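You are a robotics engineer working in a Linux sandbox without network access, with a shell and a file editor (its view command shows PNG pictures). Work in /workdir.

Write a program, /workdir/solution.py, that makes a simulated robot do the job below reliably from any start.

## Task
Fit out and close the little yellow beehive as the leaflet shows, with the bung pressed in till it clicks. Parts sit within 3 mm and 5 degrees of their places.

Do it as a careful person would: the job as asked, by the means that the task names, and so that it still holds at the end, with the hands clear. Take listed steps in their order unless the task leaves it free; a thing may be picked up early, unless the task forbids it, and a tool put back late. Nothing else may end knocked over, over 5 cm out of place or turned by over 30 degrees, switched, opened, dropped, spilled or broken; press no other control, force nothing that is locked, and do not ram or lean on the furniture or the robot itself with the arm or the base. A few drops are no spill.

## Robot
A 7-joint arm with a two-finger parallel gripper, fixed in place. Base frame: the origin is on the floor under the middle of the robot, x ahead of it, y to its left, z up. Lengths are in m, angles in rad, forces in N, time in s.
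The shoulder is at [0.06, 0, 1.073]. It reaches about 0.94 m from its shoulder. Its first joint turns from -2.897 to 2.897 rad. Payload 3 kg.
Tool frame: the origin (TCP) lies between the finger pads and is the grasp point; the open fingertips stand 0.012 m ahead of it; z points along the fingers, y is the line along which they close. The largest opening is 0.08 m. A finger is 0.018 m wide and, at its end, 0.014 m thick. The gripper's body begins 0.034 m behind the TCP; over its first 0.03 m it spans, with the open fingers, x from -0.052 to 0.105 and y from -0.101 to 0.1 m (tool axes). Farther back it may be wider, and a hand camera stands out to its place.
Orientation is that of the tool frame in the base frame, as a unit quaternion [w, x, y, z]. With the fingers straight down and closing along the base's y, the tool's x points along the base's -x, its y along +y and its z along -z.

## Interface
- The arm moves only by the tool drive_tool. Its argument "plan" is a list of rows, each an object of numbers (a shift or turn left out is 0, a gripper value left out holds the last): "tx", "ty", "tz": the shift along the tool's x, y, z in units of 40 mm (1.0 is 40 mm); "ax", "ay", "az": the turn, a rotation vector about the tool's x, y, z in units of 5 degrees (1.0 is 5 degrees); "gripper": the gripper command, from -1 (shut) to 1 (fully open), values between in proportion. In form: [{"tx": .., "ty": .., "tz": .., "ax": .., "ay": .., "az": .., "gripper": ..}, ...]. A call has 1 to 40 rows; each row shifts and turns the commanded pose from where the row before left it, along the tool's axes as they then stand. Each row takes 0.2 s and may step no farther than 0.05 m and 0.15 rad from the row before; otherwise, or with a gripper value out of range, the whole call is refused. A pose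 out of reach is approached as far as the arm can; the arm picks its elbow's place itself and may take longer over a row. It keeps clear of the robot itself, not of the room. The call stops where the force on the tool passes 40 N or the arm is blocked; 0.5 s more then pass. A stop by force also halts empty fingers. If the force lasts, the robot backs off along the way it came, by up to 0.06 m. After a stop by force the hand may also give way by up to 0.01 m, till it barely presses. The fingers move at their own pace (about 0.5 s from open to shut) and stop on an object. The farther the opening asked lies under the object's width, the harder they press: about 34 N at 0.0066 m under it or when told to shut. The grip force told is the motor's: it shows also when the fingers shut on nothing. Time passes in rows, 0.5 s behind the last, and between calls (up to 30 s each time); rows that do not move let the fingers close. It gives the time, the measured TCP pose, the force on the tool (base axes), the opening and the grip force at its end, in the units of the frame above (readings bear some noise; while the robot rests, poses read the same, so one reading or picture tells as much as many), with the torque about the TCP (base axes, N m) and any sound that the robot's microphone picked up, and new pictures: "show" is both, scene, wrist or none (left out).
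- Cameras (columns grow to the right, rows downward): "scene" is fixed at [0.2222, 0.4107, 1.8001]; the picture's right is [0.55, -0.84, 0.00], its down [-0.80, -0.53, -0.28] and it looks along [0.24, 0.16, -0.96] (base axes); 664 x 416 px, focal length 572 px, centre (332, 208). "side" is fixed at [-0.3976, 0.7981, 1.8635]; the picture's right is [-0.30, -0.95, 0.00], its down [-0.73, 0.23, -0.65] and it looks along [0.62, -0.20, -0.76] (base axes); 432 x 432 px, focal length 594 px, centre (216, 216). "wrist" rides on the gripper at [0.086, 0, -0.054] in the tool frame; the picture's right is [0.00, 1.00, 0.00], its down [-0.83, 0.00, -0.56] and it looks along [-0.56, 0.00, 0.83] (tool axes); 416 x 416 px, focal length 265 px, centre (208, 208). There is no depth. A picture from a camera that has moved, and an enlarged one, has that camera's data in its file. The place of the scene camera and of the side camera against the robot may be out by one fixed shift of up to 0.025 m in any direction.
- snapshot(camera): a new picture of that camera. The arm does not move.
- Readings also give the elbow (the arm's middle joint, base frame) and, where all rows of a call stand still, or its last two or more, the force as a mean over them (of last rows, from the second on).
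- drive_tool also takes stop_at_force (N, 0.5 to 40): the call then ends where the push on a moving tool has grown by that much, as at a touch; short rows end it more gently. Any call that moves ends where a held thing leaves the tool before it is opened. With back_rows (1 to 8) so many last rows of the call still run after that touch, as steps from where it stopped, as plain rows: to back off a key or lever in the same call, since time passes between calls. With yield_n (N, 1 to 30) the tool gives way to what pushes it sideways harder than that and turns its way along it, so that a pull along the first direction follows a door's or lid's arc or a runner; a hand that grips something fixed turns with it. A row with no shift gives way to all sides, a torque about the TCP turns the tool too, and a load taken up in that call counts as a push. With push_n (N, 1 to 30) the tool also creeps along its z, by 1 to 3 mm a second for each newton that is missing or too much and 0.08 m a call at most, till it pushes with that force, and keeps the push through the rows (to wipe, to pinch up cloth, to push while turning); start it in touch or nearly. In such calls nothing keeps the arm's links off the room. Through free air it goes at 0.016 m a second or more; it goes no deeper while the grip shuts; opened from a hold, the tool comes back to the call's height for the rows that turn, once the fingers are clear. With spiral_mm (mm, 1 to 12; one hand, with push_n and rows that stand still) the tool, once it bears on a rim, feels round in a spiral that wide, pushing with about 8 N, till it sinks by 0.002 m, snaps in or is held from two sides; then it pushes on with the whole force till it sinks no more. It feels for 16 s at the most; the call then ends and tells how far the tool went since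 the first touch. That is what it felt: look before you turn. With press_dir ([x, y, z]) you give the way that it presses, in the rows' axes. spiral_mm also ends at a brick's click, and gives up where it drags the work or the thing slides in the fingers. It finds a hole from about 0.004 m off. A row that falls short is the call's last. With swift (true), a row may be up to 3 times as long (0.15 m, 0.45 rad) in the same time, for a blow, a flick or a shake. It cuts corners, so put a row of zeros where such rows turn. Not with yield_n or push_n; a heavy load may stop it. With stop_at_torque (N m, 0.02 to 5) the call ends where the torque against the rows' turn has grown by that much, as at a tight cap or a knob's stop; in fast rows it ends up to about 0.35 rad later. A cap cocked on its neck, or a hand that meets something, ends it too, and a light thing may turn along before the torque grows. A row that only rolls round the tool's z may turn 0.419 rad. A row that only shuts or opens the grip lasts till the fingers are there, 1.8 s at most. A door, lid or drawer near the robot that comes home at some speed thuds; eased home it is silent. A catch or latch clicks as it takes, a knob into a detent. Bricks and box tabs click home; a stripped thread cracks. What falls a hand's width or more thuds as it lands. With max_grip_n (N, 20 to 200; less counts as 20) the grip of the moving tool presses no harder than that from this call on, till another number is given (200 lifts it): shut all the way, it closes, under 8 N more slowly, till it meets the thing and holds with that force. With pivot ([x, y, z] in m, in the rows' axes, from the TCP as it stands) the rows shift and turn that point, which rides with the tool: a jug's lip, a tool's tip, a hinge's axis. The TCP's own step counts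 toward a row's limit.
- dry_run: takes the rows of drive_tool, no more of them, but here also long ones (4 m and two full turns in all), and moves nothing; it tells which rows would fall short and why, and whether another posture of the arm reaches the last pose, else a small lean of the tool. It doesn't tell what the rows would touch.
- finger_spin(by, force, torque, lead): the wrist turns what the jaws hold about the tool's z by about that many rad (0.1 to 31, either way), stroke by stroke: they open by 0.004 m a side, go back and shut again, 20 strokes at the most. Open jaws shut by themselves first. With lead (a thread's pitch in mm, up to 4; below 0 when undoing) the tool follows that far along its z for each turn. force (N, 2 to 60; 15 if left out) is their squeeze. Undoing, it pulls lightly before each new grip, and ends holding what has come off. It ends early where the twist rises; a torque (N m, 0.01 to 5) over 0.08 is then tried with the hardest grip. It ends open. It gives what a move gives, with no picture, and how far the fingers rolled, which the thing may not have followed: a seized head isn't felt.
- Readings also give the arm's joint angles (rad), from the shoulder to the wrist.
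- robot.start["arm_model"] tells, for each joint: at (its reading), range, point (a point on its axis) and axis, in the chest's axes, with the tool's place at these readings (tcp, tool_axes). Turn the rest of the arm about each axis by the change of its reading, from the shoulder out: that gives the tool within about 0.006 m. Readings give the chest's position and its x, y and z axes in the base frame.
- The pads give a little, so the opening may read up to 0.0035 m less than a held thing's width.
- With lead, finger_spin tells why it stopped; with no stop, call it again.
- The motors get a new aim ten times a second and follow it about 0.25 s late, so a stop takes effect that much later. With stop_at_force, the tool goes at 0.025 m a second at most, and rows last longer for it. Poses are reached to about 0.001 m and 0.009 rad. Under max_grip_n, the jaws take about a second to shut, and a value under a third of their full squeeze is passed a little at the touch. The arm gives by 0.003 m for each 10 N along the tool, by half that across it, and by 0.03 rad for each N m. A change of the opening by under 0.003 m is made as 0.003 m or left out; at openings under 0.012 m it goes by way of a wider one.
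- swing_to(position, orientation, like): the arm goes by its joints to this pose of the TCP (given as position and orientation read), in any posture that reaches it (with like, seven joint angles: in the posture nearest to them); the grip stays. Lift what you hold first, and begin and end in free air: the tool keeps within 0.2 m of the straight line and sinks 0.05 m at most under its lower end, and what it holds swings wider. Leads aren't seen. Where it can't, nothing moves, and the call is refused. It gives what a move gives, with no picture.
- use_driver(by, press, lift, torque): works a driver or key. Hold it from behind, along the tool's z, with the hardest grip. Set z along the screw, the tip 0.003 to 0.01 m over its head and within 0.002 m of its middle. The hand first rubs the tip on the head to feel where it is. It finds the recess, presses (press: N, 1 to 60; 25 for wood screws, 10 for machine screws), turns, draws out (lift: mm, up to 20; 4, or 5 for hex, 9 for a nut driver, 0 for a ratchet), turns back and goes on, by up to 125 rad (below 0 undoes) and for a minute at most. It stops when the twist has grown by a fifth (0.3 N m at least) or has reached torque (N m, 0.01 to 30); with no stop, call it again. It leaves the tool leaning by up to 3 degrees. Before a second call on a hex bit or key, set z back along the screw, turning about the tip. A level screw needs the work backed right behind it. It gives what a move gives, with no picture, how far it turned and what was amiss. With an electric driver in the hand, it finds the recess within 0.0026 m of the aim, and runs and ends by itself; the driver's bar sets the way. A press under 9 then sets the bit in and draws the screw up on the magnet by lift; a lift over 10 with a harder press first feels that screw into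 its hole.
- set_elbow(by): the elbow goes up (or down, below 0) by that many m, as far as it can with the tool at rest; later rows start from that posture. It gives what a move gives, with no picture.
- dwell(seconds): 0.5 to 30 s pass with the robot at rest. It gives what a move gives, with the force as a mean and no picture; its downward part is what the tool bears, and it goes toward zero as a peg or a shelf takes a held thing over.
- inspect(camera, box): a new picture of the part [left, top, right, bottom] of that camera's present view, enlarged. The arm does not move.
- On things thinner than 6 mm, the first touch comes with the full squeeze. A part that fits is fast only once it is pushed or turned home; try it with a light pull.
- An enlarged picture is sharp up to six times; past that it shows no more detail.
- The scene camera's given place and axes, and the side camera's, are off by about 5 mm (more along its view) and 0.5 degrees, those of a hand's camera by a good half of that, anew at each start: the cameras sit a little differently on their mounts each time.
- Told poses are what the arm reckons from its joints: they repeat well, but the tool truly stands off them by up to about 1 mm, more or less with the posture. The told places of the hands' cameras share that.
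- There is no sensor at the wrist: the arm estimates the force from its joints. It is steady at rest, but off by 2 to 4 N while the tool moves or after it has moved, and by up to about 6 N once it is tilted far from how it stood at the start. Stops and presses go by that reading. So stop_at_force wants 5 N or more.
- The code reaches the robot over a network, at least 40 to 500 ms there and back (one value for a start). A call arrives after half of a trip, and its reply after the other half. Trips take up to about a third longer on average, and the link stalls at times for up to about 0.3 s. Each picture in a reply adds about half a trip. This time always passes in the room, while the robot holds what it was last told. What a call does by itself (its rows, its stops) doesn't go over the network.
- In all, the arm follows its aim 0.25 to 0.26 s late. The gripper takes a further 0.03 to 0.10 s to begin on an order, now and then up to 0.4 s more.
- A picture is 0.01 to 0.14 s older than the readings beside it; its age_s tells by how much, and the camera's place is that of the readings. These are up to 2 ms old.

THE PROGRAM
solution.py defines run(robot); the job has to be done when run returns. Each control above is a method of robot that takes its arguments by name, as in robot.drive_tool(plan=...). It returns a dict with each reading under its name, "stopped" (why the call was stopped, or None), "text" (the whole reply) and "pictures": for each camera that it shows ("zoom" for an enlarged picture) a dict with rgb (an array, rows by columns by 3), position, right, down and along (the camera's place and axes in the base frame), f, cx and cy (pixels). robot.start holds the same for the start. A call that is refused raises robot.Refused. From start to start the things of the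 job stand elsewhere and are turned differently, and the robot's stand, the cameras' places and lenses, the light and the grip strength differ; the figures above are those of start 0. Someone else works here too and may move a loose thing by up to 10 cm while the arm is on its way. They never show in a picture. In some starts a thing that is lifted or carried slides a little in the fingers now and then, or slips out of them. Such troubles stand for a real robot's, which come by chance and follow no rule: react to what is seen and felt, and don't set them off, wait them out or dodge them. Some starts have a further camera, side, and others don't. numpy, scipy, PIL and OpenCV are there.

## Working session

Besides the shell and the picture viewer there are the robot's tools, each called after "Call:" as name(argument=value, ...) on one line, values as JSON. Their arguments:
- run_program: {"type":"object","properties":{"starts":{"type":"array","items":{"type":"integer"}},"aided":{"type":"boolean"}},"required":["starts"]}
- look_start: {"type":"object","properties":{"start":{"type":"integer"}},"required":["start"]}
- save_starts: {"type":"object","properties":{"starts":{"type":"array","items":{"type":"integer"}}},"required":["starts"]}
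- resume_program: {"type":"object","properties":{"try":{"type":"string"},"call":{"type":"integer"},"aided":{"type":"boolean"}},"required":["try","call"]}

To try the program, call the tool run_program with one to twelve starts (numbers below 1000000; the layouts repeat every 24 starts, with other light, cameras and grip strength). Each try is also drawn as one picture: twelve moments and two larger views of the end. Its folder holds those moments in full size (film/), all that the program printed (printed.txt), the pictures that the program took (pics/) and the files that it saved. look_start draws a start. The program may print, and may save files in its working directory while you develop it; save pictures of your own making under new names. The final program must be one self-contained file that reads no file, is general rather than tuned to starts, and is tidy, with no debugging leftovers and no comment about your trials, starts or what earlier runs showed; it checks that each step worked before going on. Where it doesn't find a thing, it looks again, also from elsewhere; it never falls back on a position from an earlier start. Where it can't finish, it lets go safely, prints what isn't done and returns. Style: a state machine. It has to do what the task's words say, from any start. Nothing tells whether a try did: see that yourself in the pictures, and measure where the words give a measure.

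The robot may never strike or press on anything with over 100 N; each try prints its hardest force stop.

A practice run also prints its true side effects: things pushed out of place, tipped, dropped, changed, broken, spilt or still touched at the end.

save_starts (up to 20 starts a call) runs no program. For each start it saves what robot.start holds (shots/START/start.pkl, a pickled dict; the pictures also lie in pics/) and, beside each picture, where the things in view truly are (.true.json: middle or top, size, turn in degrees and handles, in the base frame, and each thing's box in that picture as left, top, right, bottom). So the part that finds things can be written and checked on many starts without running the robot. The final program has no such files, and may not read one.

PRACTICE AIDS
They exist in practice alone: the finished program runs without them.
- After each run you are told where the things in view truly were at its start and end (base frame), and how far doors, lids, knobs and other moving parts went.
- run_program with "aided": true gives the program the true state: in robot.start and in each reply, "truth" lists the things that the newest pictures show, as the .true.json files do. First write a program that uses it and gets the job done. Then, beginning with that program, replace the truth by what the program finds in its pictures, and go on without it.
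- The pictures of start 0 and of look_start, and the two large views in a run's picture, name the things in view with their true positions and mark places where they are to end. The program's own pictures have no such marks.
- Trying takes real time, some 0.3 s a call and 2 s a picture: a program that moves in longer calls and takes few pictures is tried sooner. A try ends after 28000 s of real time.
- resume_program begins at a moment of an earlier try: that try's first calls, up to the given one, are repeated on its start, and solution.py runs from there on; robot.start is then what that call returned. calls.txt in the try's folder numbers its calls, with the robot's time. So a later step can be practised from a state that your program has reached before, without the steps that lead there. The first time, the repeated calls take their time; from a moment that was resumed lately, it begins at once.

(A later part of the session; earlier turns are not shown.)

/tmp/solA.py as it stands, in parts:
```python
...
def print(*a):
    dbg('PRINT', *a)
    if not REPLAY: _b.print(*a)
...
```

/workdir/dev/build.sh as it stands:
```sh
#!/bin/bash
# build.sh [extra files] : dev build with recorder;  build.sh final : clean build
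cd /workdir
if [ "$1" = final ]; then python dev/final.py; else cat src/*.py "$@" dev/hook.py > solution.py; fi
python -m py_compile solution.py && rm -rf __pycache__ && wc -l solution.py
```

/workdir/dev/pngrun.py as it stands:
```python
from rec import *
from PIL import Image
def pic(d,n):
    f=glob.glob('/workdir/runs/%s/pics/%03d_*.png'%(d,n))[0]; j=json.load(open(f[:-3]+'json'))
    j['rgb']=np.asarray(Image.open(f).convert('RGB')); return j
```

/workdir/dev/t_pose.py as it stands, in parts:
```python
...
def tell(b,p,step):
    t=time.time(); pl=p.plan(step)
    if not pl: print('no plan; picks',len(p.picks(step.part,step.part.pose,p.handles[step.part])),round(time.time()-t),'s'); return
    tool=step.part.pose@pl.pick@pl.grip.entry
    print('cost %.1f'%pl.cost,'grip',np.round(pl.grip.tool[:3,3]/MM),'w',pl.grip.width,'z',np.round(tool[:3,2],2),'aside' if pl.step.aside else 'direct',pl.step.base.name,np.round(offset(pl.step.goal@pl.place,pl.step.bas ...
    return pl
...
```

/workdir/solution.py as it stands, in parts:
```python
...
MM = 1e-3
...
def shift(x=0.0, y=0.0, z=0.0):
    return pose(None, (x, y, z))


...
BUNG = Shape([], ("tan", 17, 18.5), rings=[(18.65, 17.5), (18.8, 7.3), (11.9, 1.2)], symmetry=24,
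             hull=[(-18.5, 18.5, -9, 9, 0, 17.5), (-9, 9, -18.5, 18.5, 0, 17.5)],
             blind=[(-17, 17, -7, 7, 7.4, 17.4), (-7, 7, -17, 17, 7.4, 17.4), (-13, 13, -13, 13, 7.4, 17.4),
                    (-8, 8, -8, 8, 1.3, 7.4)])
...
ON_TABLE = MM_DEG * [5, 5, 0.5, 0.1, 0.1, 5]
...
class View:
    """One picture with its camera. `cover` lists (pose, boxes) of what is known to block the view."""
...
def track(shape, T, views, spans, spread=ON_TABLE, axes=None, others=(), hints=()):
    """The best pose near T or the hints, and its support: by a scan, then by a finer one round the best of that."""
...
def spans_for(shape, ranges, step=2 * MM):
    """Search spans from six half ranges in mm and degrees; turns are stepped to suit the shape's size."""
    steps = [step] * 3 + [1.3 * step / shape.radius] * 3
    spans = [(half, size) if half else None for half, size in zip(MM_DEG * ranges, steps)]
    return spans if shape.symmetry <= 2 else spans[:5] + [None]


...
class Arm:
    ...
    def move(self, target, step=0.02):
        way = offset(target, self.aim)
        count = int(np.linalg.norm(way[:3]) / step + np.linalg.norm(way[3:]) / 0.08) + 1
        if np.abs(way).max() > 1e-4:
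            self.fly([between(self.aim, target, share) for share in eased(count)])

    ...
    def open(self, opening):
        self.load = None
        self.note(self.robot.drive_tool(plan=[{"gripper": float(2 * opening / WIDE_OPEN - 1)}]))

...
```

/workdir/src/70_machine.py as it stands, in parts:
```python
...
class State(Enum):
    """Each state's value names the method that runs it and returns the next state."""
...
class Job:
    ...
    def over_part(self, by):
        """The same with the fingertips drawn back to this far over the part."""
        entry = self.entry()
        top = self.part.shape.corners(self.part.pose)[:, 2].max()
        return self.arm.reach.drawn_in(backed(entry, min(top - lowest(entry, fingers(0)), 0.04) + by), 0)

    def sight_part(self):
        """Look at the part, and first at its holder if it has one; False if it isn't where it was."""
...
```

View /tmp/a.png

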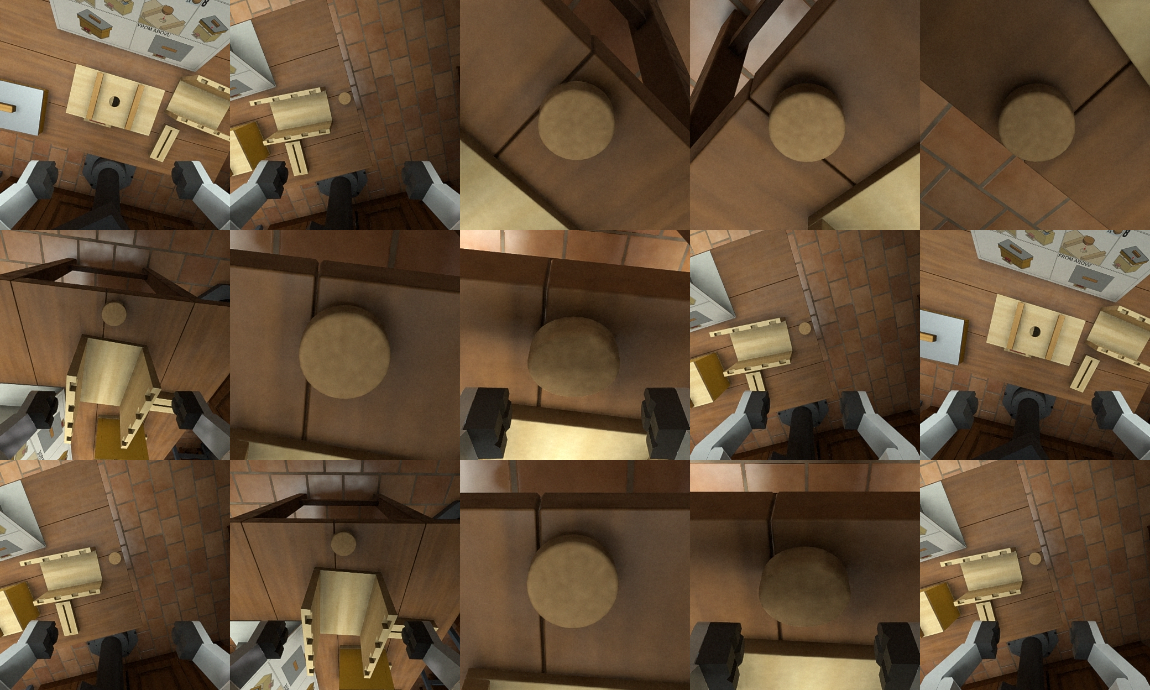

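```bash
cd /workdir && cmp solution.py dev/final_v3.py && echo "solution is final_v3"; cd dev; cat > /tmp/x.py <<'EOF'
from pngrun import *
d='070_start205'
for pair in ((560,562),(575,577)):
    T=shift(0.706,0.349,0.74)
    for n in pair:
        v=View(pic(d,n)); P,s=track(BUNG,T,[v],spans_for(BUNG,(10,10,0,0,0,10)),ON_TABLE)
        print(n,round(float(s),2),np.round(P[:3,3],4))
        if s>0.55: T=P
EOF
PYTHONPATH=.:$PYTHONPATH python /tmp/x.py
```

```text
solution is final_v3
560 1.0 [0.7058 0.3483 0.7401]
562 0.4 [0.7112 0.3444 0.7401]
575 1.0 [0.7058 0.3484 0.7401]
577 0.39 [0.7101 0.3434 0.74  ]
```

```bash
cd /workdir && cmp solution.py dev/final_v3.py && grep -n "sight_part" src/*.py && sed -n 1,420p src/70_machine.py
```

```text
src/70_machine.py:221:    def sight_part(self):
src/70_machine.py:240:        if not self.sight_part():
src/70_machine.py:249:        if not self.sight_part():


# ----------------------------------------------------------------------------
# The state machine
# ----------------------------------------------------------------------------

class State(Enum):
    """Each state's value names the method that runs it and returns the next state."""
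    FIND_HIVE = "find_hive"
    CALIBRATE = "calibrate"
    SURVEY = "survey"
    GLANCE = "glance"
    CHOOSE = "choose"
    MAKE_ROOM = "make_room"
    LOCATE = "locate"
    GRASP = "grasp"
    CARRY = "carry"
    INSERT = "insert"
    RETRY = "retry"
    PRESS = "press"
    RELEASE = "release"
    CHECK = "check"
    SLIPPED = "slipped"
    SEARCH = "search"
    RECOVER = "recover"
    SWEEP = "sweep"
    BACK_OFF = "back_off"
    PUT_BACK = "put_back"
    GIVE_UP = "give_up"
    FINISH = "finish"
    END = None


TABLE_HEIGHTS = np.arange(0.6, 0.91, 0.05)
BEARINGS = np.array([0, -35, 35, -70, 70]) * DEG      # bearings, from the first one, from which to look for the hive
OVERVIEWS = [(0, 0), (0.28, 0), (-0.29, 0), (0.36, 0.14), (0.36, -0.14), (-0.36, 0.14), (-0.36, -0.14), (0, -0.16)]
IN_HOLDER = MM_DEG * [0.7, 0.7, 0.3, 0.2, 1, 0.4]
ON_SEAT = MM_DEG * [1.5, 1.5, 0.3, 0.3, 0.5, 1.5]
OFF_SEAT = MM_DEG * [2, 2, 2, 2, 2, 2]
SWAYS = (0, 3, -3)  # mm across the hive, for one try after another to get a part's foot past the rim
MOST_TRIES = 7      # to seat a part, before it is put back and taken anew
MOST_VISITS = 24    # to one state during one of the leaflet's steps


class Job:
    def __init__(self, robot):
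        self.robot = robot
        self.arm = Arm(robot)
        self.home = self.arm.aim
        self.bench = Bench(self.arm)
        self.todo = leaflet_steps(self.bench)
        self.planner = Planner(self.bench, self.todo)
        self.plan = None
        self.glances = []           # (tool pose, view) from before the part was taken
        self.former = None          # the part's pose in those views
        self.origin = None          # the step that would put it back where it was taken
        self.held = None            # its pose in the tool's frame
        self.tracked = False        # whether the last pictures of it bore that out
        self.last_seen = None       # its pose when it left the fingers
        self.misses = []            # the places (mm from its seat) where it has been held up since it was taken
        self.went_home = False      # whether it has been felt to go home since then or, the bung, heard to click
        self.reworks = 0            # how often a step has been gone over again because the next one kept failing
        self.halted = None          # the state in which a move was last blocked
        self.visits = Counter()     # how often each state has run for the present step

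    def run(self):
        state = State.FIND_HIVE
        while state is not State.END:
            self.visits[state] += 1
            if self.visits[state] > MOST_VISITS:
                state = State.END if state is State.GIVE_UP else State.GIVE_UP
                continue
            dbg('==', state.name, self.todo[0].part.name if self.todo else '')
            try:
                state = getattr(self, state.value)()
            except Slipped:
                dbg('SLIPPED', np.round(offset(self.arm.tool @ self.held, self.bench.hive.pose)[:3] / MM))
                self.let_go()
                state = State.SLIPPED
            except (Blocked, self.robot.Refused):
                dbg('BLOCKED')
                self.halted = self.halted if state is State.BACK_OFF else state
                state = State.BACK_OFF
            except Exception as error:      # whatever else goes wrong, a held part has to be set down
                print(f"Stopped in {state.name}: {error!r}")
                state = State.END if state in (State.GIVE_UP, State.FINISH) else State.GIVE_UP

    @property
    def part(self):
        return self.todo[0].part

    # Getting to know the bench

    def find_hive(self):
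        """Find the hive roughly in a wide view, then exactly from close by. Each new try is made from elsewhere."""
        arm, bench, tries = self.arm, self.bench, self.visits[State.FIND_HIVE] - 1
        if tries:
            bearing = arm.reach.bearing(self.home[:3, 3]) + BEARINGS[tries % len(BEARINGS)]
            lookout = hand_pose(apply(upright(arm.reach.shoulder, bearing), (0.42, 0, 0.16)), bearing, 45 * DEG)
            arm.rise(lookout[2, 3] - arm.aim[2, 3])
            arm.cross(lookout)
        rough, backing = max((spot_hive(view, TABLE_HEIGHTS, arm.reach.shoulder, 0.95)
                              for view in [arm.scene()] + ([arm.look()] if tries else [])), key=second)
        dbg('scene hive', backing)
        if backing > 0.4:
            top = apply(rough, (0, 0, HIVE.high[2]))
            arm.rise(rough[2, 3] + 0.36 - arm.aim[2, 3])
            arm.cross(arm.view_pose(top, arm.reach.bearing(top) + np.pi, 0, 0.31))
            T, backing = spot_hive(arm.look(), rough[2, 3] + np.arange(-0.04, 0.041, 0.02), top, 0.12)
            dbg('wrist hive', backing)
            if backing > 0.75:
                bench.table.pose, bench.hive.place = T, np.eye(4)
                return State.CALIBRATE
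        return State.FIND_HIVE

    def calibrate(self):
        """See the hive from four sides: that gives the table's height and the hand camera's true seat."""
        arm, bench = self.arm, self.bench
        T, sightings = bench.hive.pose, []
        top = apply(T, (0, 0, HIVE.high[2]))
        for swing, tilt in np.array([(80, 0), (180, -10), (270, 10), (0, 35)]) * DEG:
            arm.cross(arm.view_pose(top, arm.reach.bearing(top) + swing, tilt, 0.29))
            view = arm.look(HIVE.corners(T, 12 * MM))
            seen, backing = track(HIVE, T, [view], spans_for(HIVE, (16, 16, 9, 0, 0, 1)), ANYWHERE)
            dbg('calib', backing)
            if backing < 0.7:
                return State.FIND_HIVE
            sightings.append((view, fit(HIVE, seen, [view], ANYWHERE, 1.5 * MM)))
        T, arm.mount = calibrate(sightings)
        dbg('mount', np.round(offset(arm.mount, np.eye(4)) / MM_DEG, 2), 'hive', T[:3, 3], yaw_of(T) / DEG)
        bench.table.pose = upright(T[:3, 3], yaw_of(T))
        return State.SURVEY

    def overview(self, point):
        """A wide view of the table round a point, from above all that stands there."""
        arm = self.arm
        bearing = arm.reach.bearing(point)
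        tool = arm.view_pose(apply(upright(point, bearing), (0.04, 0, 0)), bearing, 22 * DEG, 0.46)
        arm.rise(tool[2, 3] - arm.aim[2, 3])
        arm.cross(tool)
        return arm.look()

    def survey(self):
        bench, views = self.bench, []
        for count, (x, y) in enumerate(OVERVIEWS, 1):
            views.append(self.overview(apply(bench.table.pose, (x, y, 0))))
            if count < 3:
                continue
            if bench.leaflet.pose is None:
                T = spot_leaflet(views, bench.table.pose)
                bench.leaflet.place = None if T is None else inverse(bench.table.pose) @ T
            for thing in bench.loose:
                if thing.pose is None:
                    bench.find(thing, views if count == 3 else views[-1:], bench.table.pose[:3, 3], 0.6)
            if all(thing.pose is not None for thing in bench.things):
                break
        bench.note_extent()
        for thing in bench.things: dbg('  at', thing.name, None if thing.pose is None else (np.round(thing.pose[:3, 3], 4), round(yaw_of(thing.pose) / DEG, 1)))
        return State.GLANCE

    def glance(self):
        """Look over both ends of the next part's way, for what has moved and for comparing should it get lost."""
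        arm, bench, part = self.arm, self.bench, self.part
        if part.pose is None:
            return State.SWEEP
        way = (part.pose - bench.hive.pose)[:3, 3] * [1, 1, 0]
        way = way if np.linalg.norm(way) > 0.2 else 0.2 * unit(way + 0.01 * bench.hive.pose[:3, 0])
        arm.open(WIDE_OPEN)
        self.glances = []
        for point in bench.hive.pose[:3, 3] + np.outer((0, 1), way):
            view = self.overview(point)
            bench.review(view, point)
            self.glances.append((arm.aim, view))
        self.former = part.pose
        dbg('STATE', [(t.name, t.holder and t.holder.name, None if t.pose is None else np.round(t.pose[:3], 5).tolist()) for t in [bench.table, *bench.things]])
        return State.CHECK if self.todo[0].again and not self.visits[State.CHECK] else State.CHOOSE

    # Taking a part

    def choose(self):
        step = self.todo[0]
        self.plan = self.planner.plan(step)
        if self.plan: dbg('plan', self.plan.cost, np.round(self.plan.grip.tool[:3, 3] / MM, 1), 'tilt', round(np.arcsin(self.entry()[2, 0]) / DEG), 'entry', np.round(offset(self.plan.grip.entry, self.plan.grip.tool) / MM_DEG), 'drop', self.plan.drop, *(['STAGING', np.round(offset(self.plan.step.goal, self.bench.hive.pose) / MM_DEG), 'lean', lean_of(self.plan.step.goal @ self.plan.place) / DEG] if self.plan.step is not step else []))
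        return State.LOCATE if self.plan else State.MAKE_ROOM

    def make_room(self):
        """The fingers can't get at the part: push it out into the open, or else shift a neighbour first."""
        arm, step = self.arm, self.todo[0]
        shove = self.part.holder not in self.bench.holders and self.planner.shove(self.part)
        if shove:
            begin, end, pushed = shove
            dbg('SHOVE!', np.round(offset(begin, self.bench.hive.pose) / MM_DEG), np.round((end - begin)[:3, 3] / MM))
            arm.open(0)
            self.bench.travel(arm.reach.drawn_in(raised(backed(begin, 0.03), 0.03), 0))
            if arm.feel(backed(begin, 0.03), 5 * MM) and arm.settle(begin):
                arm.feel(end, 3 * MM, 9)
                arm.feel(between(arm.aim, begin, 0.1))
                self.part.pose = pushed
            arm.rise(LIFT, 0.012)
            return State.SEARCH
        aside = not step.aside and self.planner.clearing(step)
        if not aside:
            return State.GIVE_UP
        dbg('CLEARING!', aside.part.name, np.round(offset(aside.goal, aside.part.pose) / MM_DEG))
        if aside.part in self.bench.holders and strayed(aside.part.shape, aside.goal, aside.part.pose) > 0.038:
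            self.todo.insert(1, self.planner.set_down(aside.part, aside.part.pose))
        self.todo.insert(0, aside)
        self.origin = self.last_seen = None
        return State.GLANCE

    def entry(self):
        """The tool's pose for closing on the part."""
        return self.part.pose @ self.plan.pick @ self.plan.grip.entry

    def over_part(self, by):
        """The same with the fingertips drawn back to this far over the part."""
        entry = self.entry()
        top = self.part.shape.corners(self.part.pose)[:, 2].max()
        return self.arm.reach.drawn_in(backed(entry, min(top - lowest(entry, fingers(0)), 0.04) + by), 0)

    def sight_part(self):
        """Look at the part, and first at its holder if it has one; False if it isn't where it was."""
        bench, part = self.bench, self.part
        whole = part.holder if part.holder in bench.holders else part
        view = self.arm.look(whole.shape.corners(whole.pose, 12 * MM))
        if whole is part:
            return bench.follow(part, view, (10, 10, 0, 0, 0, 10))
        return (bench.follow(whole, view)
                and bench.follow(part, view, (2, 0, 0, 0, 4, 0), IN_HOLDER, part.pose @ shift(z=8 * MM), step=MM))

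    def locate(self):
        arm, bench, part = self.arm, self.bench, self.part
        was, over = part.pose, self.over_part(0.05)
        bench.travel(arm.reach.drawn_in(raised(over, max(bench.floor + 0.17 - over[2, 3], 0))))
        if arm.reach.room(self.entry(), bench.obstacles())[1] < 0.1:
            arm.level_elbow()
        if bench.review(arm.look(), was[:3, 3]):
            return State.GLANCE
        arm.open(self.plan.grip.wide)
        if not self.sight_part():
            return State.SEARCH
        return State.GRASP if strayed(part.shape, was, part.pose) < 7 * MM else State.CHOOSE

    def grasp(self):
        arm, bench, plan, part = self.arm, self.bench, self.plan, self.part
        if not arm.feel(self.over_part(12 * MM), 5 * MM, 10):
            self.planner.setbacks.append(self.entry())
            return State.SEARCH
        if not self.sight_part():
            return State.SEARCH
        arm.move(self.over_part(12 * MM))
        arm.settle(self.entry())
        dbg('at grasp', np.round(offset(arm.tool, self.entry()) / MM_DEG, 2), arm.force)
        if arm.tool[2, 3] > self.entry()[2, 3] + 2 * MM:
            return self.missed_grasp()
        arm.shut()
        dbg('shut', arm.width / MM, np.round(offset(arm.tool, self.entry()) / MM_DEG, 2), arm.force)
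        if not plan.grip.holds(arm.width):
            arm.open(plan.grip.wide)
            return self.missed_grasp()
        self.held, arm.load, self.misses = inverse(plan.grip.tool), arm.width, []
        self.went_home = False
        self.origin = replace(plan.step, base=part.holder, seat=part.place, halts=plan.step.halts[:1], over=None)
        bench.lodge(part, None, None)
        arm.rise(20 * MM, 5 * MM)
        return State.CARRY

    def missed_grasp(self):
        self.planner.setbacks.append(self.entry())
        self.arm.move(self.over_part(12 * MM), 5 * MM)
        return State.CHOOSE if self.visits[State.GRASP] % 3 else State.RECOVER

    # Seating it

    def over_seat(self, place):
        """The tool's pose that has the held part at this place (mm) from its seat."""
        step = self.plan.step
        return shift(*step.base.pose[:3, :3] @ place * MM) @ step.goal @ self.plan.place @ inverse(self.held)

    def from_seat(self):
        """Where (mm) the held part is, seen from its seat."""
        step = self.plan.step
        return (self.arm.tool @ self.held - step.goal @ self.plan.place)[:3, 3] @ step.base.pose[:3, :3] / MM

    def height(self):
        return self.from_seat()[2]

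    def carry(self):
        """Take the part to its first halt, by a way from which it can be picked up again should it fall.

        A frame goes along the middle of the frame holder and of the hive, a small part round them.
        """
        arm, bench, step = self.arm, self.bench, self.plan.step
        there, stops = raised(self.over_seat(step.halts[0]), 8 * MM), []
        if (np.linalg.norm(self.from_seat()[:2]) < 8 and self.height() < step.halts[0][2]
                and angle_between(there, arm.aim) < 8 * DEG):
            return State.INSERT
        if self.part.shape is FRAME and {self.origin.base, step.base} == {bench.rack, bench.hive}:
            for holder, tool, other in ((self.origin.base, arm.aim, there), (step.base, there, arm.aim)):
                here, far = (offset(T, holder.pose)[0] for T in (tool, other))
                stops.append(shift(*holder.pose[:3, 0] * (np.sign(far) * holder.shape.high[0] - here)) @ tool)
        elif self.part.shape in (BLOCK, BUNG):
            stops = bench.detour(arm.aim, there)
        bench.travel(*stops, there, load=(self.held, self.part.shape.hull))
        return State.INSERT

    def sight_held(self):
        """Measure how the part sits in the fingers; gives the wide one of the views taken for that."""
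        arm, shape = self.arm, self.part.shape
        corners = shape.corners(self.held, 5 * MM)
        near_end = apply(arm.tool, corners[corners[:, 0] > corners[:, 0].max() - 0.06])
        views = [arm.look()] + ([arm.look(near_end)] if shape.radius < 0.1 else [])
        T, backing = track_held(shape, arm.tool @ self.held, views, arm.tool, self.bench.around(exact=True))
        dbg('HELD1' if strayed(shape, T, arm.tool @ self.held) > 2 * MM else 'held', backing, np.round(offset(inverse(arm.tool) @ T @ self.plan.grip.tool, np.eye(4)) / MM_DEG, 1))
        if shape is ROOF:       # it shows little more than its rounded handle, which tells only of a clear slide
            slide = (T - arm.tool @ self.held)[2, 3]
            T = raised(arm.tool @ self.held, slide if abs(slide) > 3.5 * MM else 0)
        self.tracked = backing > 0.45
        if self.tracked:
            self.held = inverse(arm.tool) @ T
        return views[0]

    def sight_base(self, base, view, T):
        """Measure where a base stands, with the part at T. False if it isn't there, None if too little of it shows."""
        bench, hidden_by = self.bench, [(T, self.part.shape.hull)]
        if base is bench.table:
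            return None
        seen = Outline(base.shape, base.pose, view, [*bench.around(base), *hidden_by]).share_seen
        if seen < 0.4 and bench.adjust(base, view, hidden_by):
            return True
        for least, ranges in ((0.13, (8, 8, 0, 0, 0, 3)), (0.25, (16, 16, 0, 0, 0, 9))):
            if seen > least and bench.follow(base, view, ranges, BENEATH, hidden_by=hidden_by):
                return True
        return None if seen < 0.4 else False

    def line_up(self, halt):
        """Bring the part to this place before its seat, looking at both; False if that fails."""
        for _ in range(3):
            before = self.over_seat(halt)
            free = self.arm.feel(before, 4 * MM)
            view = self.sight_held()
            if self.sight_base(self.plan.step.base, view, self.arm.tool @ self.held) is False:
                return False
            if np.abs(offset(self.over_seat(halt), before) / MM_DEG).max() < 2.5:
                break
            self.arm.rise(self.over_seat(halt)[2, 3] - self.arm.aim[2, 3], 5 * MM)
        return free

    def lower(self, nudge):
        """Feel the part down onto its seat, or as far as the fingers can go; False if it hasn't got there."""
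        arm, plan, step = self.arm, self.plan, self.plan.step
        sag = (arm.tool @ inverse(plan.grip.tool) - arm.tool @ self.held)[2, 3]
        last = (plan.drop - sag) / MM if plan.drop else -12
        free = arm.feel(self.over_seat((*step.halts[-1][:2], max(step.mouths[0], last) + 6)), 3 * MM)
        free = free and all(arm.settle(self.over_seat((*nudge, max(mouth, last)))) for mouth in step.mouths)
        dbg('mouth', free, np.round(offset(arm.tool @ self.held, step.goal @ plan.place) / MM_DEG, 1))
        if free and last < step.mouths[-1]:
            free = arm.feel(raised(arm.aim, (last - self.height()) * MM))
        if not free and step.slack + 4 < self.height() < step.mouths[0] - 20:      # well in, and rubbing
            dbg('RUBBING!', self.height())
            free = arm.feel(raised(arm.aim, (last - self.height()) * MM), force=2 * TOUCH)
        dbg('down', free, np.round(offset(arm.tool @ self.held, step.goal @ plan.place) / MM_DEG, 1), arm.force)
        if plan.drop:
            return self.height() < last + 3
        if free or self.height() > step.slack:
            self.sight_held()
        return -8 < self.height() < step.slack

    def insert(self):
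        """Try to seat the part. If the last try leaves it nearly home, it may be let go there and looked at."""
        arm, step = self.arm, self.plan.step
        arm.heard = ""
        at_seat = [(x, y) for x, y, height in self.misses if height < step.mouths[0] + 20]
        sway = SWAYS[(len(self.misses) - len(at_seat)) % len(SWAYS)]
        halts = [halt for halt in step.halts if halt[2] < self.height() + 10] or step.halts[-1:]
        if all(self.line_up((x, y + sway, height)) for x, y, height in halts):
            if self.misses and not self.tracked and step is not self.origin:
                return State.PUT_BACK
            last_try = len(self.misses) == MOST_TRIES - 1 and not step.snug or step.base is self.bench.table
            self.went_home = self.lower(likeliest(at_seat))
            if self.went_home or last_try and -8 < self.height() < 24:
                return State.PRESS if self.part is self.bench.bung and step is self.todo[0] else State.RELEASE
        dbg('INSERT FAILED', self.height())
        return State.RETRY

    def retry(self):
        """Draw the part back for another try: straight out of its seat, then to the last halt that it has passed."""
        arm, step, height = self.arm, self.plan.step, self.height()
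        self.misses.append(self.from_seat())
        x, y, halt = next((halt for halt in step.halts[::-1] if halt[2] > height), step.halts[0])
        arm.rise((step.mouths[0] - 6 - height) * MM, 5 * MM)
        arm.feel(self.over_seat((x, y, max(step.mouths[0], height) + 6)), 3 * MM)
        arm.rise((halt - self.height()) * MM, 5 * MM)
        return State.INSERT if len(self.misses) < MOST_TRIES else State.PUT_BACK

    def press(self):
        """Press the bung harder, step by step, till it clicks; then ease off."""
        arm, idle, self.went_home = self.arm, self.arm.force, False
        for _ in range(9):
            arm.feel(raised(arm.aim, -3 * MM), MM, 15)
            dbg('pressed', self.height(), arm.force, arm.heard)
            self.went_home = "snap" in arm.heard
            if self.went_home or np.linalg.norm(arm.force - idle) > 30:
                break
        arm.rise(arm.tool[2, 3] - arm.aim[2, 3], 3 * MM)
        return State.RELEASE if self.went_home else State.RETRY

    def let_go(self):
        self.last_seen, self.held = self.arm.tool @ self.held @ inverse(self.plan.pick), None

    def release(self):
        arm, plan, step = self.arm, self.plan, self.plan.step
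        arm.open(max(plan.grip.loose, arm.width + 3.5 * MM))
        self.let_go()
        self.bench.lodge(step.part, step.base, step.seat)
        arm.rise(LIFT, 0.012)
        if step is self.todo[0]:
            return State.CHECK
        if lean_of(self.last_seen) > 7 * DEG:
            return State.RECOVER
```

```bash
cd /workdir && sed -n 420,640p src/70_machine.py; grep -n "def follow" -A32 src/*.py | head -80
```

```text
            return State.RECOVER
        if step is self.origin and step.base is self.bench.table and self.todo[0].over and self.reworks < 2:
            self.reworks += 1
            return self.go_on_with([self.todo[0].over, *self.todo])
        return State.GLANCE if step is self.origin else State.CHOOSE

    def close_views(self, T, base):
        """Views of the part, at about T, from one side after another; the base shows how they fit together."""
        arm, bench, shape = self.arm, self.bench, self.part.shape
        points, measured = shape.corners(T, 25 * MM), False
        if base is not bench.table:
            points = np.vstack([points, base.shape.corners(base.pose)])
        for tool in bench.viewpoints(self.part, T, base)[:3]:
            bench.travel(tool)
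            view, was = arm.look(points), base.pose
            found = self.sight_base(base, view, T)
            if measured and strayed(base.shape, was, base.pose) < 4 * MM:
                view.camera, base.pose = was @ inverse(base.pose) @ view.camera, was
            measured = measured or found
            yield view

    def seated(self, T):
        """Whether the part is on its seat in this pose. After each try to set it right, a little less is asked."""
        step, shape = self.todo[0], self.part.shape
        x, y, z, *angles = offset(nearest_turn(shape.alike(T), step.goal), step.goal) / MM_DEG
        if step.aside:
            return np.hypot(x, y) < 10 and abs(z) < 6 and np.linalg.norm(angles) < 10
        if step.snug and not self.went_home:
            return False
        limit = max(step.tolerance, min(step.tolerance + 0.35 * (self.visits[State.CHECK] - 1), 2.7))
        level = np.hypot(*angles[:2]) < (1.5 if shape in (BOARD, ROOF) else 3.5)
        square = abs(angles[2]) < (0.55 * limit if shape is BOARD else 3.5) or shape is BUNG
        return np.hypot(x, y) < limit and abs(z) < 2.4 and level and square

    def go_on_with(self, steps):
        self.todo = steps
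        self.glances, self.origin, self.last_seen, self.went_home = [], None, None, False
        self.visits.clear()
        return State.GLANCE if self.todo else State.FINISH

    def check(self):
        """Look at the part until the views together tell a pose on its seat from the best one off it."""
        step, part, views, sure = self.todo[0], self.part, [], False
        on_seat = rival = None
        for view in self.close_views(step.goal, step.base):
            views.append(view)
            others = self.bench.around(part, True, apart=True)
            on_seat = track(part.shape, step.goal, views, spans_for(part.shape, (3, 3, 0, 0, 0, 2), MM), ON_SEAT,
                            others=others, hints=on_seat[:1] if on_seat else ())
            rival = track(part.shape, raised(step.goal, 5 * MM), views, spans_for(part.shape, (6, 4, 4, 5, 0, 2)),
                          OFF_SEAT, others=others, hints=rival[:1] if rival else ())
            dbg('CHECK', part.name, on_seat[1], np.round(offset(on_seat[0], step.goal) / MM_DEG, 1), 'rival', rival[1], np.round(offset(rival[0], step.goal) / MM_DEG, 1))
            T = (on_seat if on_seat[1] > rival[1] - 0.035 * len(views) else rival)[0]
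            sure = support(part.shape, T, views, others, 1.2 * MM) > 0.95 - 0.15 * len(views)
            if sure and self.seated(T) and len(views) > bool(self.plan and self.plan.drop):
                part.pose = T
                return self.go_on_with(self.todo[1:])
        dbg('OFFSEAT!')
        if sure and on_seat[1] > 0.75:
            part.pose = T
            return State.CHOOSE
        return State.RECOVER

    # Troubles

    def slipped(self):
        """A part that slips out just over the place where it came from has most likely dropped back."""
        self.arm.rise(0.06, 0.012)
        if strayed(self.part.shape, self.last_seen, self.origin.goal) < 0.03 and lean_of(self.origin.goal) < 5 * DEG:
            self.bench.lodge(self.part, self.origin.base, self.origin.seat)
            return State.CHOOSE
        return State.RECOVER

    def search(self):
        """Look for the part, or its holder, upright on the table round where it was last seen."""
        bench, part = self.bench, self.part
        thing = part.holder if part.holder in bench.holders else part
        was = thing.pose
        if thing.holder is bench.table and lean_of(was) < 5 * DEG:
            if bench.find(thing, [self.overview(was[:3, 3])], was[:3, 3], 0.3):
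                if strayed(thing.shape, was, thing.pose) > 4 * MM or self.visits[State.SEARCH] % 2:
                    return State.GLANCE if self.origin is None else State.CHOOSE
        return State.RECOVER

    def recover(self):
        """Find a part that has got away, in whatever posture, from what has changed since the glances."""
        arm, bench, step, part = self.arm, self.bench, self.todo[0], self.part
        believed = [] if part.pose is None else [part.pose]
        expected = believed + [T for T in (self.last_seen, step.goal, self.former) if T is not None]
        bench.lodge(part, None, None)
        traces = []
        for tool, before in self.glances:
            arm.rise(tool[2, 3] - arm.aim[2, 3])
            arm.cross(tool)
            arm.open(WIDE_OPEN)
            traces.append(Traces(before, arm.look(), bench.solids(exact=True), (self.former, part.shape.hull)))
        hunt = Hunt(part.shape, traces, bench, expected, self.visits[State.RECOVER])
        dbg('HUNT', part.name, [np.round(T[:3], 5).tolist() for T in expected])
        for hints in [believed] * len(believed) + [[]] * 3:
            guesses = hunt.guesses(hints)
            middle = apply(guesses[0], part.shape.middle)
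            base = next((bench.topmost(thing) for thing in (bench.hive, bench.rack) if thing.pose is not None
                         and distance(middle[None], thing.pose, thing.shape.hull)[0] < 0.05), bench.table)
            views = list(self.close_views(guesses[0], base))
            T, backing = hunt.settle(guesses, views) if views else (guesses[0], 0.0)
            dbg('FOUND!', backing, hunt.rate(T), np.round(offset(T, bench.hive.pose) / MM_DEG, 1), 'middle', apply(T, part.shape.middle), 'lean', lean_of(T) / DEG)
            if backing + 0.2 * max(hunt.rate(T) - 0.8, 0) > 0.6:
                return self.note_found(nearest_turn(part.shape.alike(T), self.former),
                                       bench.hive if base.root is bench.hive else bench.table)
            hunt.rule_out(middle)
        return State.SWEEP

    def note_found(self, T, base):
        step, part = self.todo[0], self.part
        if self.seated(T):
            self.bench.lodge(part, step.base, inverse(step.base.pose) @ T)
            return self.go_on_with(self.todo[1:])
        if self.origin and self.origin.base in self.bench.holders and strayed(part.shape, T, self.origin.goal) < 4 * MM:
            base, T = self.origin.base, self.origin.goal
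        self.bench.lodge(part, base, inverse(base.pose) @ T)
        return State.CHOOSE

    def sweep(self):
        """Look all over the bench for the part, or its holder, standing upright."""
        bench, part = self.bench, self.part
        thing = part.holder if part.holder in bench.holders else part
        if thing in bench.loose:
            bench.lodge(thing, bench.table, None)
            for x, y in OVERVIEWS:
                point = apply(bench.table.pose, (x, y, 0))
                if bench.find(thing, [self.overview(point)], point, 0.3):
                    return State.GLANCE
        return State.RECOVER if self.glances and self.visits[State.SWEEP] < 3 else State.GIVE_UP

    def back_off(self):
        """Get clear after a blocked move, and take up what was being done."""
        arm, bench = self.arm, self.bench
        arm.drive(divided(arm.aim, arm.reach.drawn_in(raised(arm.aim, 0.04), 0), 8 * MM, 0.1))
        arm.unwind(self.held is None and self.visits[State.BACK_OFF] % 3 == 0)
        if bench.extent is None:
            return State.FIND_HIVE
        if self.held is not None:
            return State.CARRY if self.visits[State.BACK_OFF] % 2 else State.PUT_BACK
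        if self.halted is State.RELEASE:
            return State.CHECK if self.plan.step is self.todo[0] else State.CHOOSE
        if self.halted in (State.LOCATE, State.GRASP):
            self.planner.setbacks.append(self.entry())
            return State.CHOOSE
        return self.halted

    def put_back(self):
        """Return the part to where it came from, so as to have the hand and its camera free."""
        if self.plan.step is self.origin:
            return State.GIVE_UP
        self.planner.setbacks.append(self.origin.goal @ self.plan.pick @ self.plan.grip.entry)
        self.plan, self.misses = replace(self.plan, step=self.origin, place=self.plan.pick, drop=0.0), []
        return State.CARRY

    # Ending

    def give_up(self):
        arm = self.arm
        if self.held is not None:
            arm.feel(raised(arm.aim, self.bench.floor - arm.aim[2, 3]), 4 * MM)
            arm.open(self.plan.grip.loose)
            self.let_go()
        print("Not done:", ", ".join(dict.fromkeys(step.part.name for step in self.todo)))
        return State.FINISH

    def finish(self):
        if self.bench.table.pose is not None:
            self.arm.rise(self.bench.floor + 0.3 - self.arm.aim[2, 3])
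        return State.END


def run(robot):
    Job(robot).run()
src/50_bench.py:112:    def follow(self, thing, view, ranges=(10, 10, 0, 0, 0, 5), spread=ON_TABLE, axes=None, hidden_by=(), step=2 * MM):
src/50_bench.py-113-        """Measure a thing's pose near where it was last seen; False if it isn't there."""
src/50_bench.py-114-        shape, others = thing.shape, [*self.around(thing, exact=True), *hidden_by]
src/50_bench.py-115-        T, backing = track(shape, thing.pose, [view], spans_for(shape, ranges, step), spread, axes, others)
src/50_bench.py-116-        if strayed(shape, T, thing.pose) > 3 * MM:      # a far pose has to fit clearly better
src/50_bench.py-117-            stayed = fit(shape, thing.pose, [view], spread, 1.5 * MM, axes, others)
src/50_bench.py-118-            dbg('far', thing.name, backing, np.round(offset(T, thing.pose) / MM_DEG, 1), support(shape, stayed, [view], others))
src/50_bench.py-119-            if support(shape, stayed, [view], others) > backing - 0.1:
src/50_bench.py-120-                T, backing = stayed, support(shape, stayed, [view], others)
src/50_bench.py-121-        dbg('follow', thing.name, backing, np.round(offset(T, thing.pose) / MM_DEG, 1), 'seen', Outline(thing.shape, T, view, others).share_seen)
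src/50_bench.py-122-        if backing > 0.55:
src/50_bench.py-123-            thing.pose = T
src/50_bench.py-124-        return backing > 0.55
src/50_bench.py-125-
src/50_bench.py-126-    def adjust(self, thing, view, hidden_by):
src/50_bench.py-127-        """Better the pose of a thing whose top is covered, by whatever edges of it the view shows; True if it does."""
src/50_bench.py-128-        others = [*self.around(thing, exact=True), *hidden_by]
src/50_bench.py-129-        T = fit(thing.shape, thing.pose, [view], BENEATH, 4 * MM, others=others)
src/50_bench.py-130-        backing = support_aloft(thing.shape, T, [view], others, 0.6 * MM, 45)
src/50_bench.py-131-        dbg('adjust', thing.name, backing, np.round(offset(T, thing.pose) / MM_DEG, 1))
src/50_bench.py-132-        if backing > 0.7:
src/50_bench.py-133-            thing.pose = T
src/50_bench.py-134-        return backing > 0.7
src/50_bench.py-135-
src/50_bench.py-136-    def review(self, view, point):
src/50_bench.py-137-        """Note any of the things round a point that the view shows in another place; True if there is one."""
src/50_bench.py-138-        moved = False
src/50_bench.py-139-        for root in [self.hive, *self.loose]:
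src/50_bench.py-140-            thing = self.topmost(root)
src/50_bench.py-141-            was = thing.pose
src/50_bench.py-142-            if was is None or root.holder is not self.table or lean_of(was) > 5 * DEG:
src/50_bench.py-143-                continue
src/50_bench.py-144-            if np.linalg.norm((was[:3, 3] - point)[:2]) < 0.3:
```

```bash
cd /workdir && cat > /tmp/e.py <<'EOF'
from ed import sub
import inspect, ed
print(inspect.getsource(ed))
EOF
cd dev && PYTHONPATH=.:$PYTHONPATH python /tmp/e.py; cd /workdir && python - <<'EOF'
p='src/70_machine.py'
s=open(p).read()
old="""        if not self.sight_part():
            return State.SEARCH
        arm.move(self.over_part(12 * MM))
"""
new="""        if not self.sight_part() and not self.visits[State.SEARCH]:     # after a search, put it down to the shadow
            return State.SEARCH
        arm.move(self.over_part(12 * MM))
"""
new="""        # This close, the hand's shadow may hide the part: once it has been searched for, the grip has to tell.
        if not self.sight_part() and not self.visits[State.SEARCH]:
            return State.SEARCH
        arm.move(self.over_part(12 * MM))
"""
assert s.count(old)==1
open(p,'w').write(s.replace(old,new))
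EOF
dev/build.sh final; python dev/unused.py; awk 'length>120' solution.py | wc -l; diff solution.py dev/final_v3.py; grep -n "def settle" -A16 src/*arm*.py | head -40
```

```text
def sub(p,*pairs):
    p='/workdir/src/'+p if '/' not in p else p
    s=open(p).read()
    for a,b in pairs:
        if isinstance(a,tuple):
            i=s.index(a[0]); j=s.index(a[1],i) if a[1] else len(s); s=s[:i]+b+s[j:]
        else:
            assert s.count(a)==1,(p,a,s.count(a)); s=s.replace(a,b)
    open(p,'w').write(s)

2431 solution.py
0
2095,2096c2095
<         # This close, the hand's shadow may hide the part: once it has been searched for, the grip has to tell.
<         if not self.sight_part() and not self.visits[State.SEARCH]:
---
>         if not self.sight_part():
234:    def settle(self, target):
235-        """Come down onto the target in small steps, each taking out half of the arm's lag; False at a touch."""
236-        heights = np.array([6, 4.5, 3, 1.5, 0, 0, 0, 0, 0]) * MM
237-        above = backed(target, heights[0])
238-        if not self.feel(above, 3 * MM) and np.linalg.norm((above - self.tool)[:3, 3]) > 2.5 * MM:
239-            return False
240-        for height, lower in zip(heights, heights[1:]):
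241-            miss = (backed(target, height) - self.tool)[:3, 3]
242-            if height == 0 and np.linalg.norm(miss * [1, 1, 0.5]) < 0.35 * MM:
243-                break
244-            if not self.feel(backed(shift(*0.5 * miss) @ self.aim, lower - height), 4 * MM):
245-                return False
246-        return True
247-
248-    def open(self, opening):
249-        self.load = None
250-        self.note(self.robot.drive_tool(plan=[{"gripper": float(2 * opening / WIDE_OPEN - 1)}]))
```

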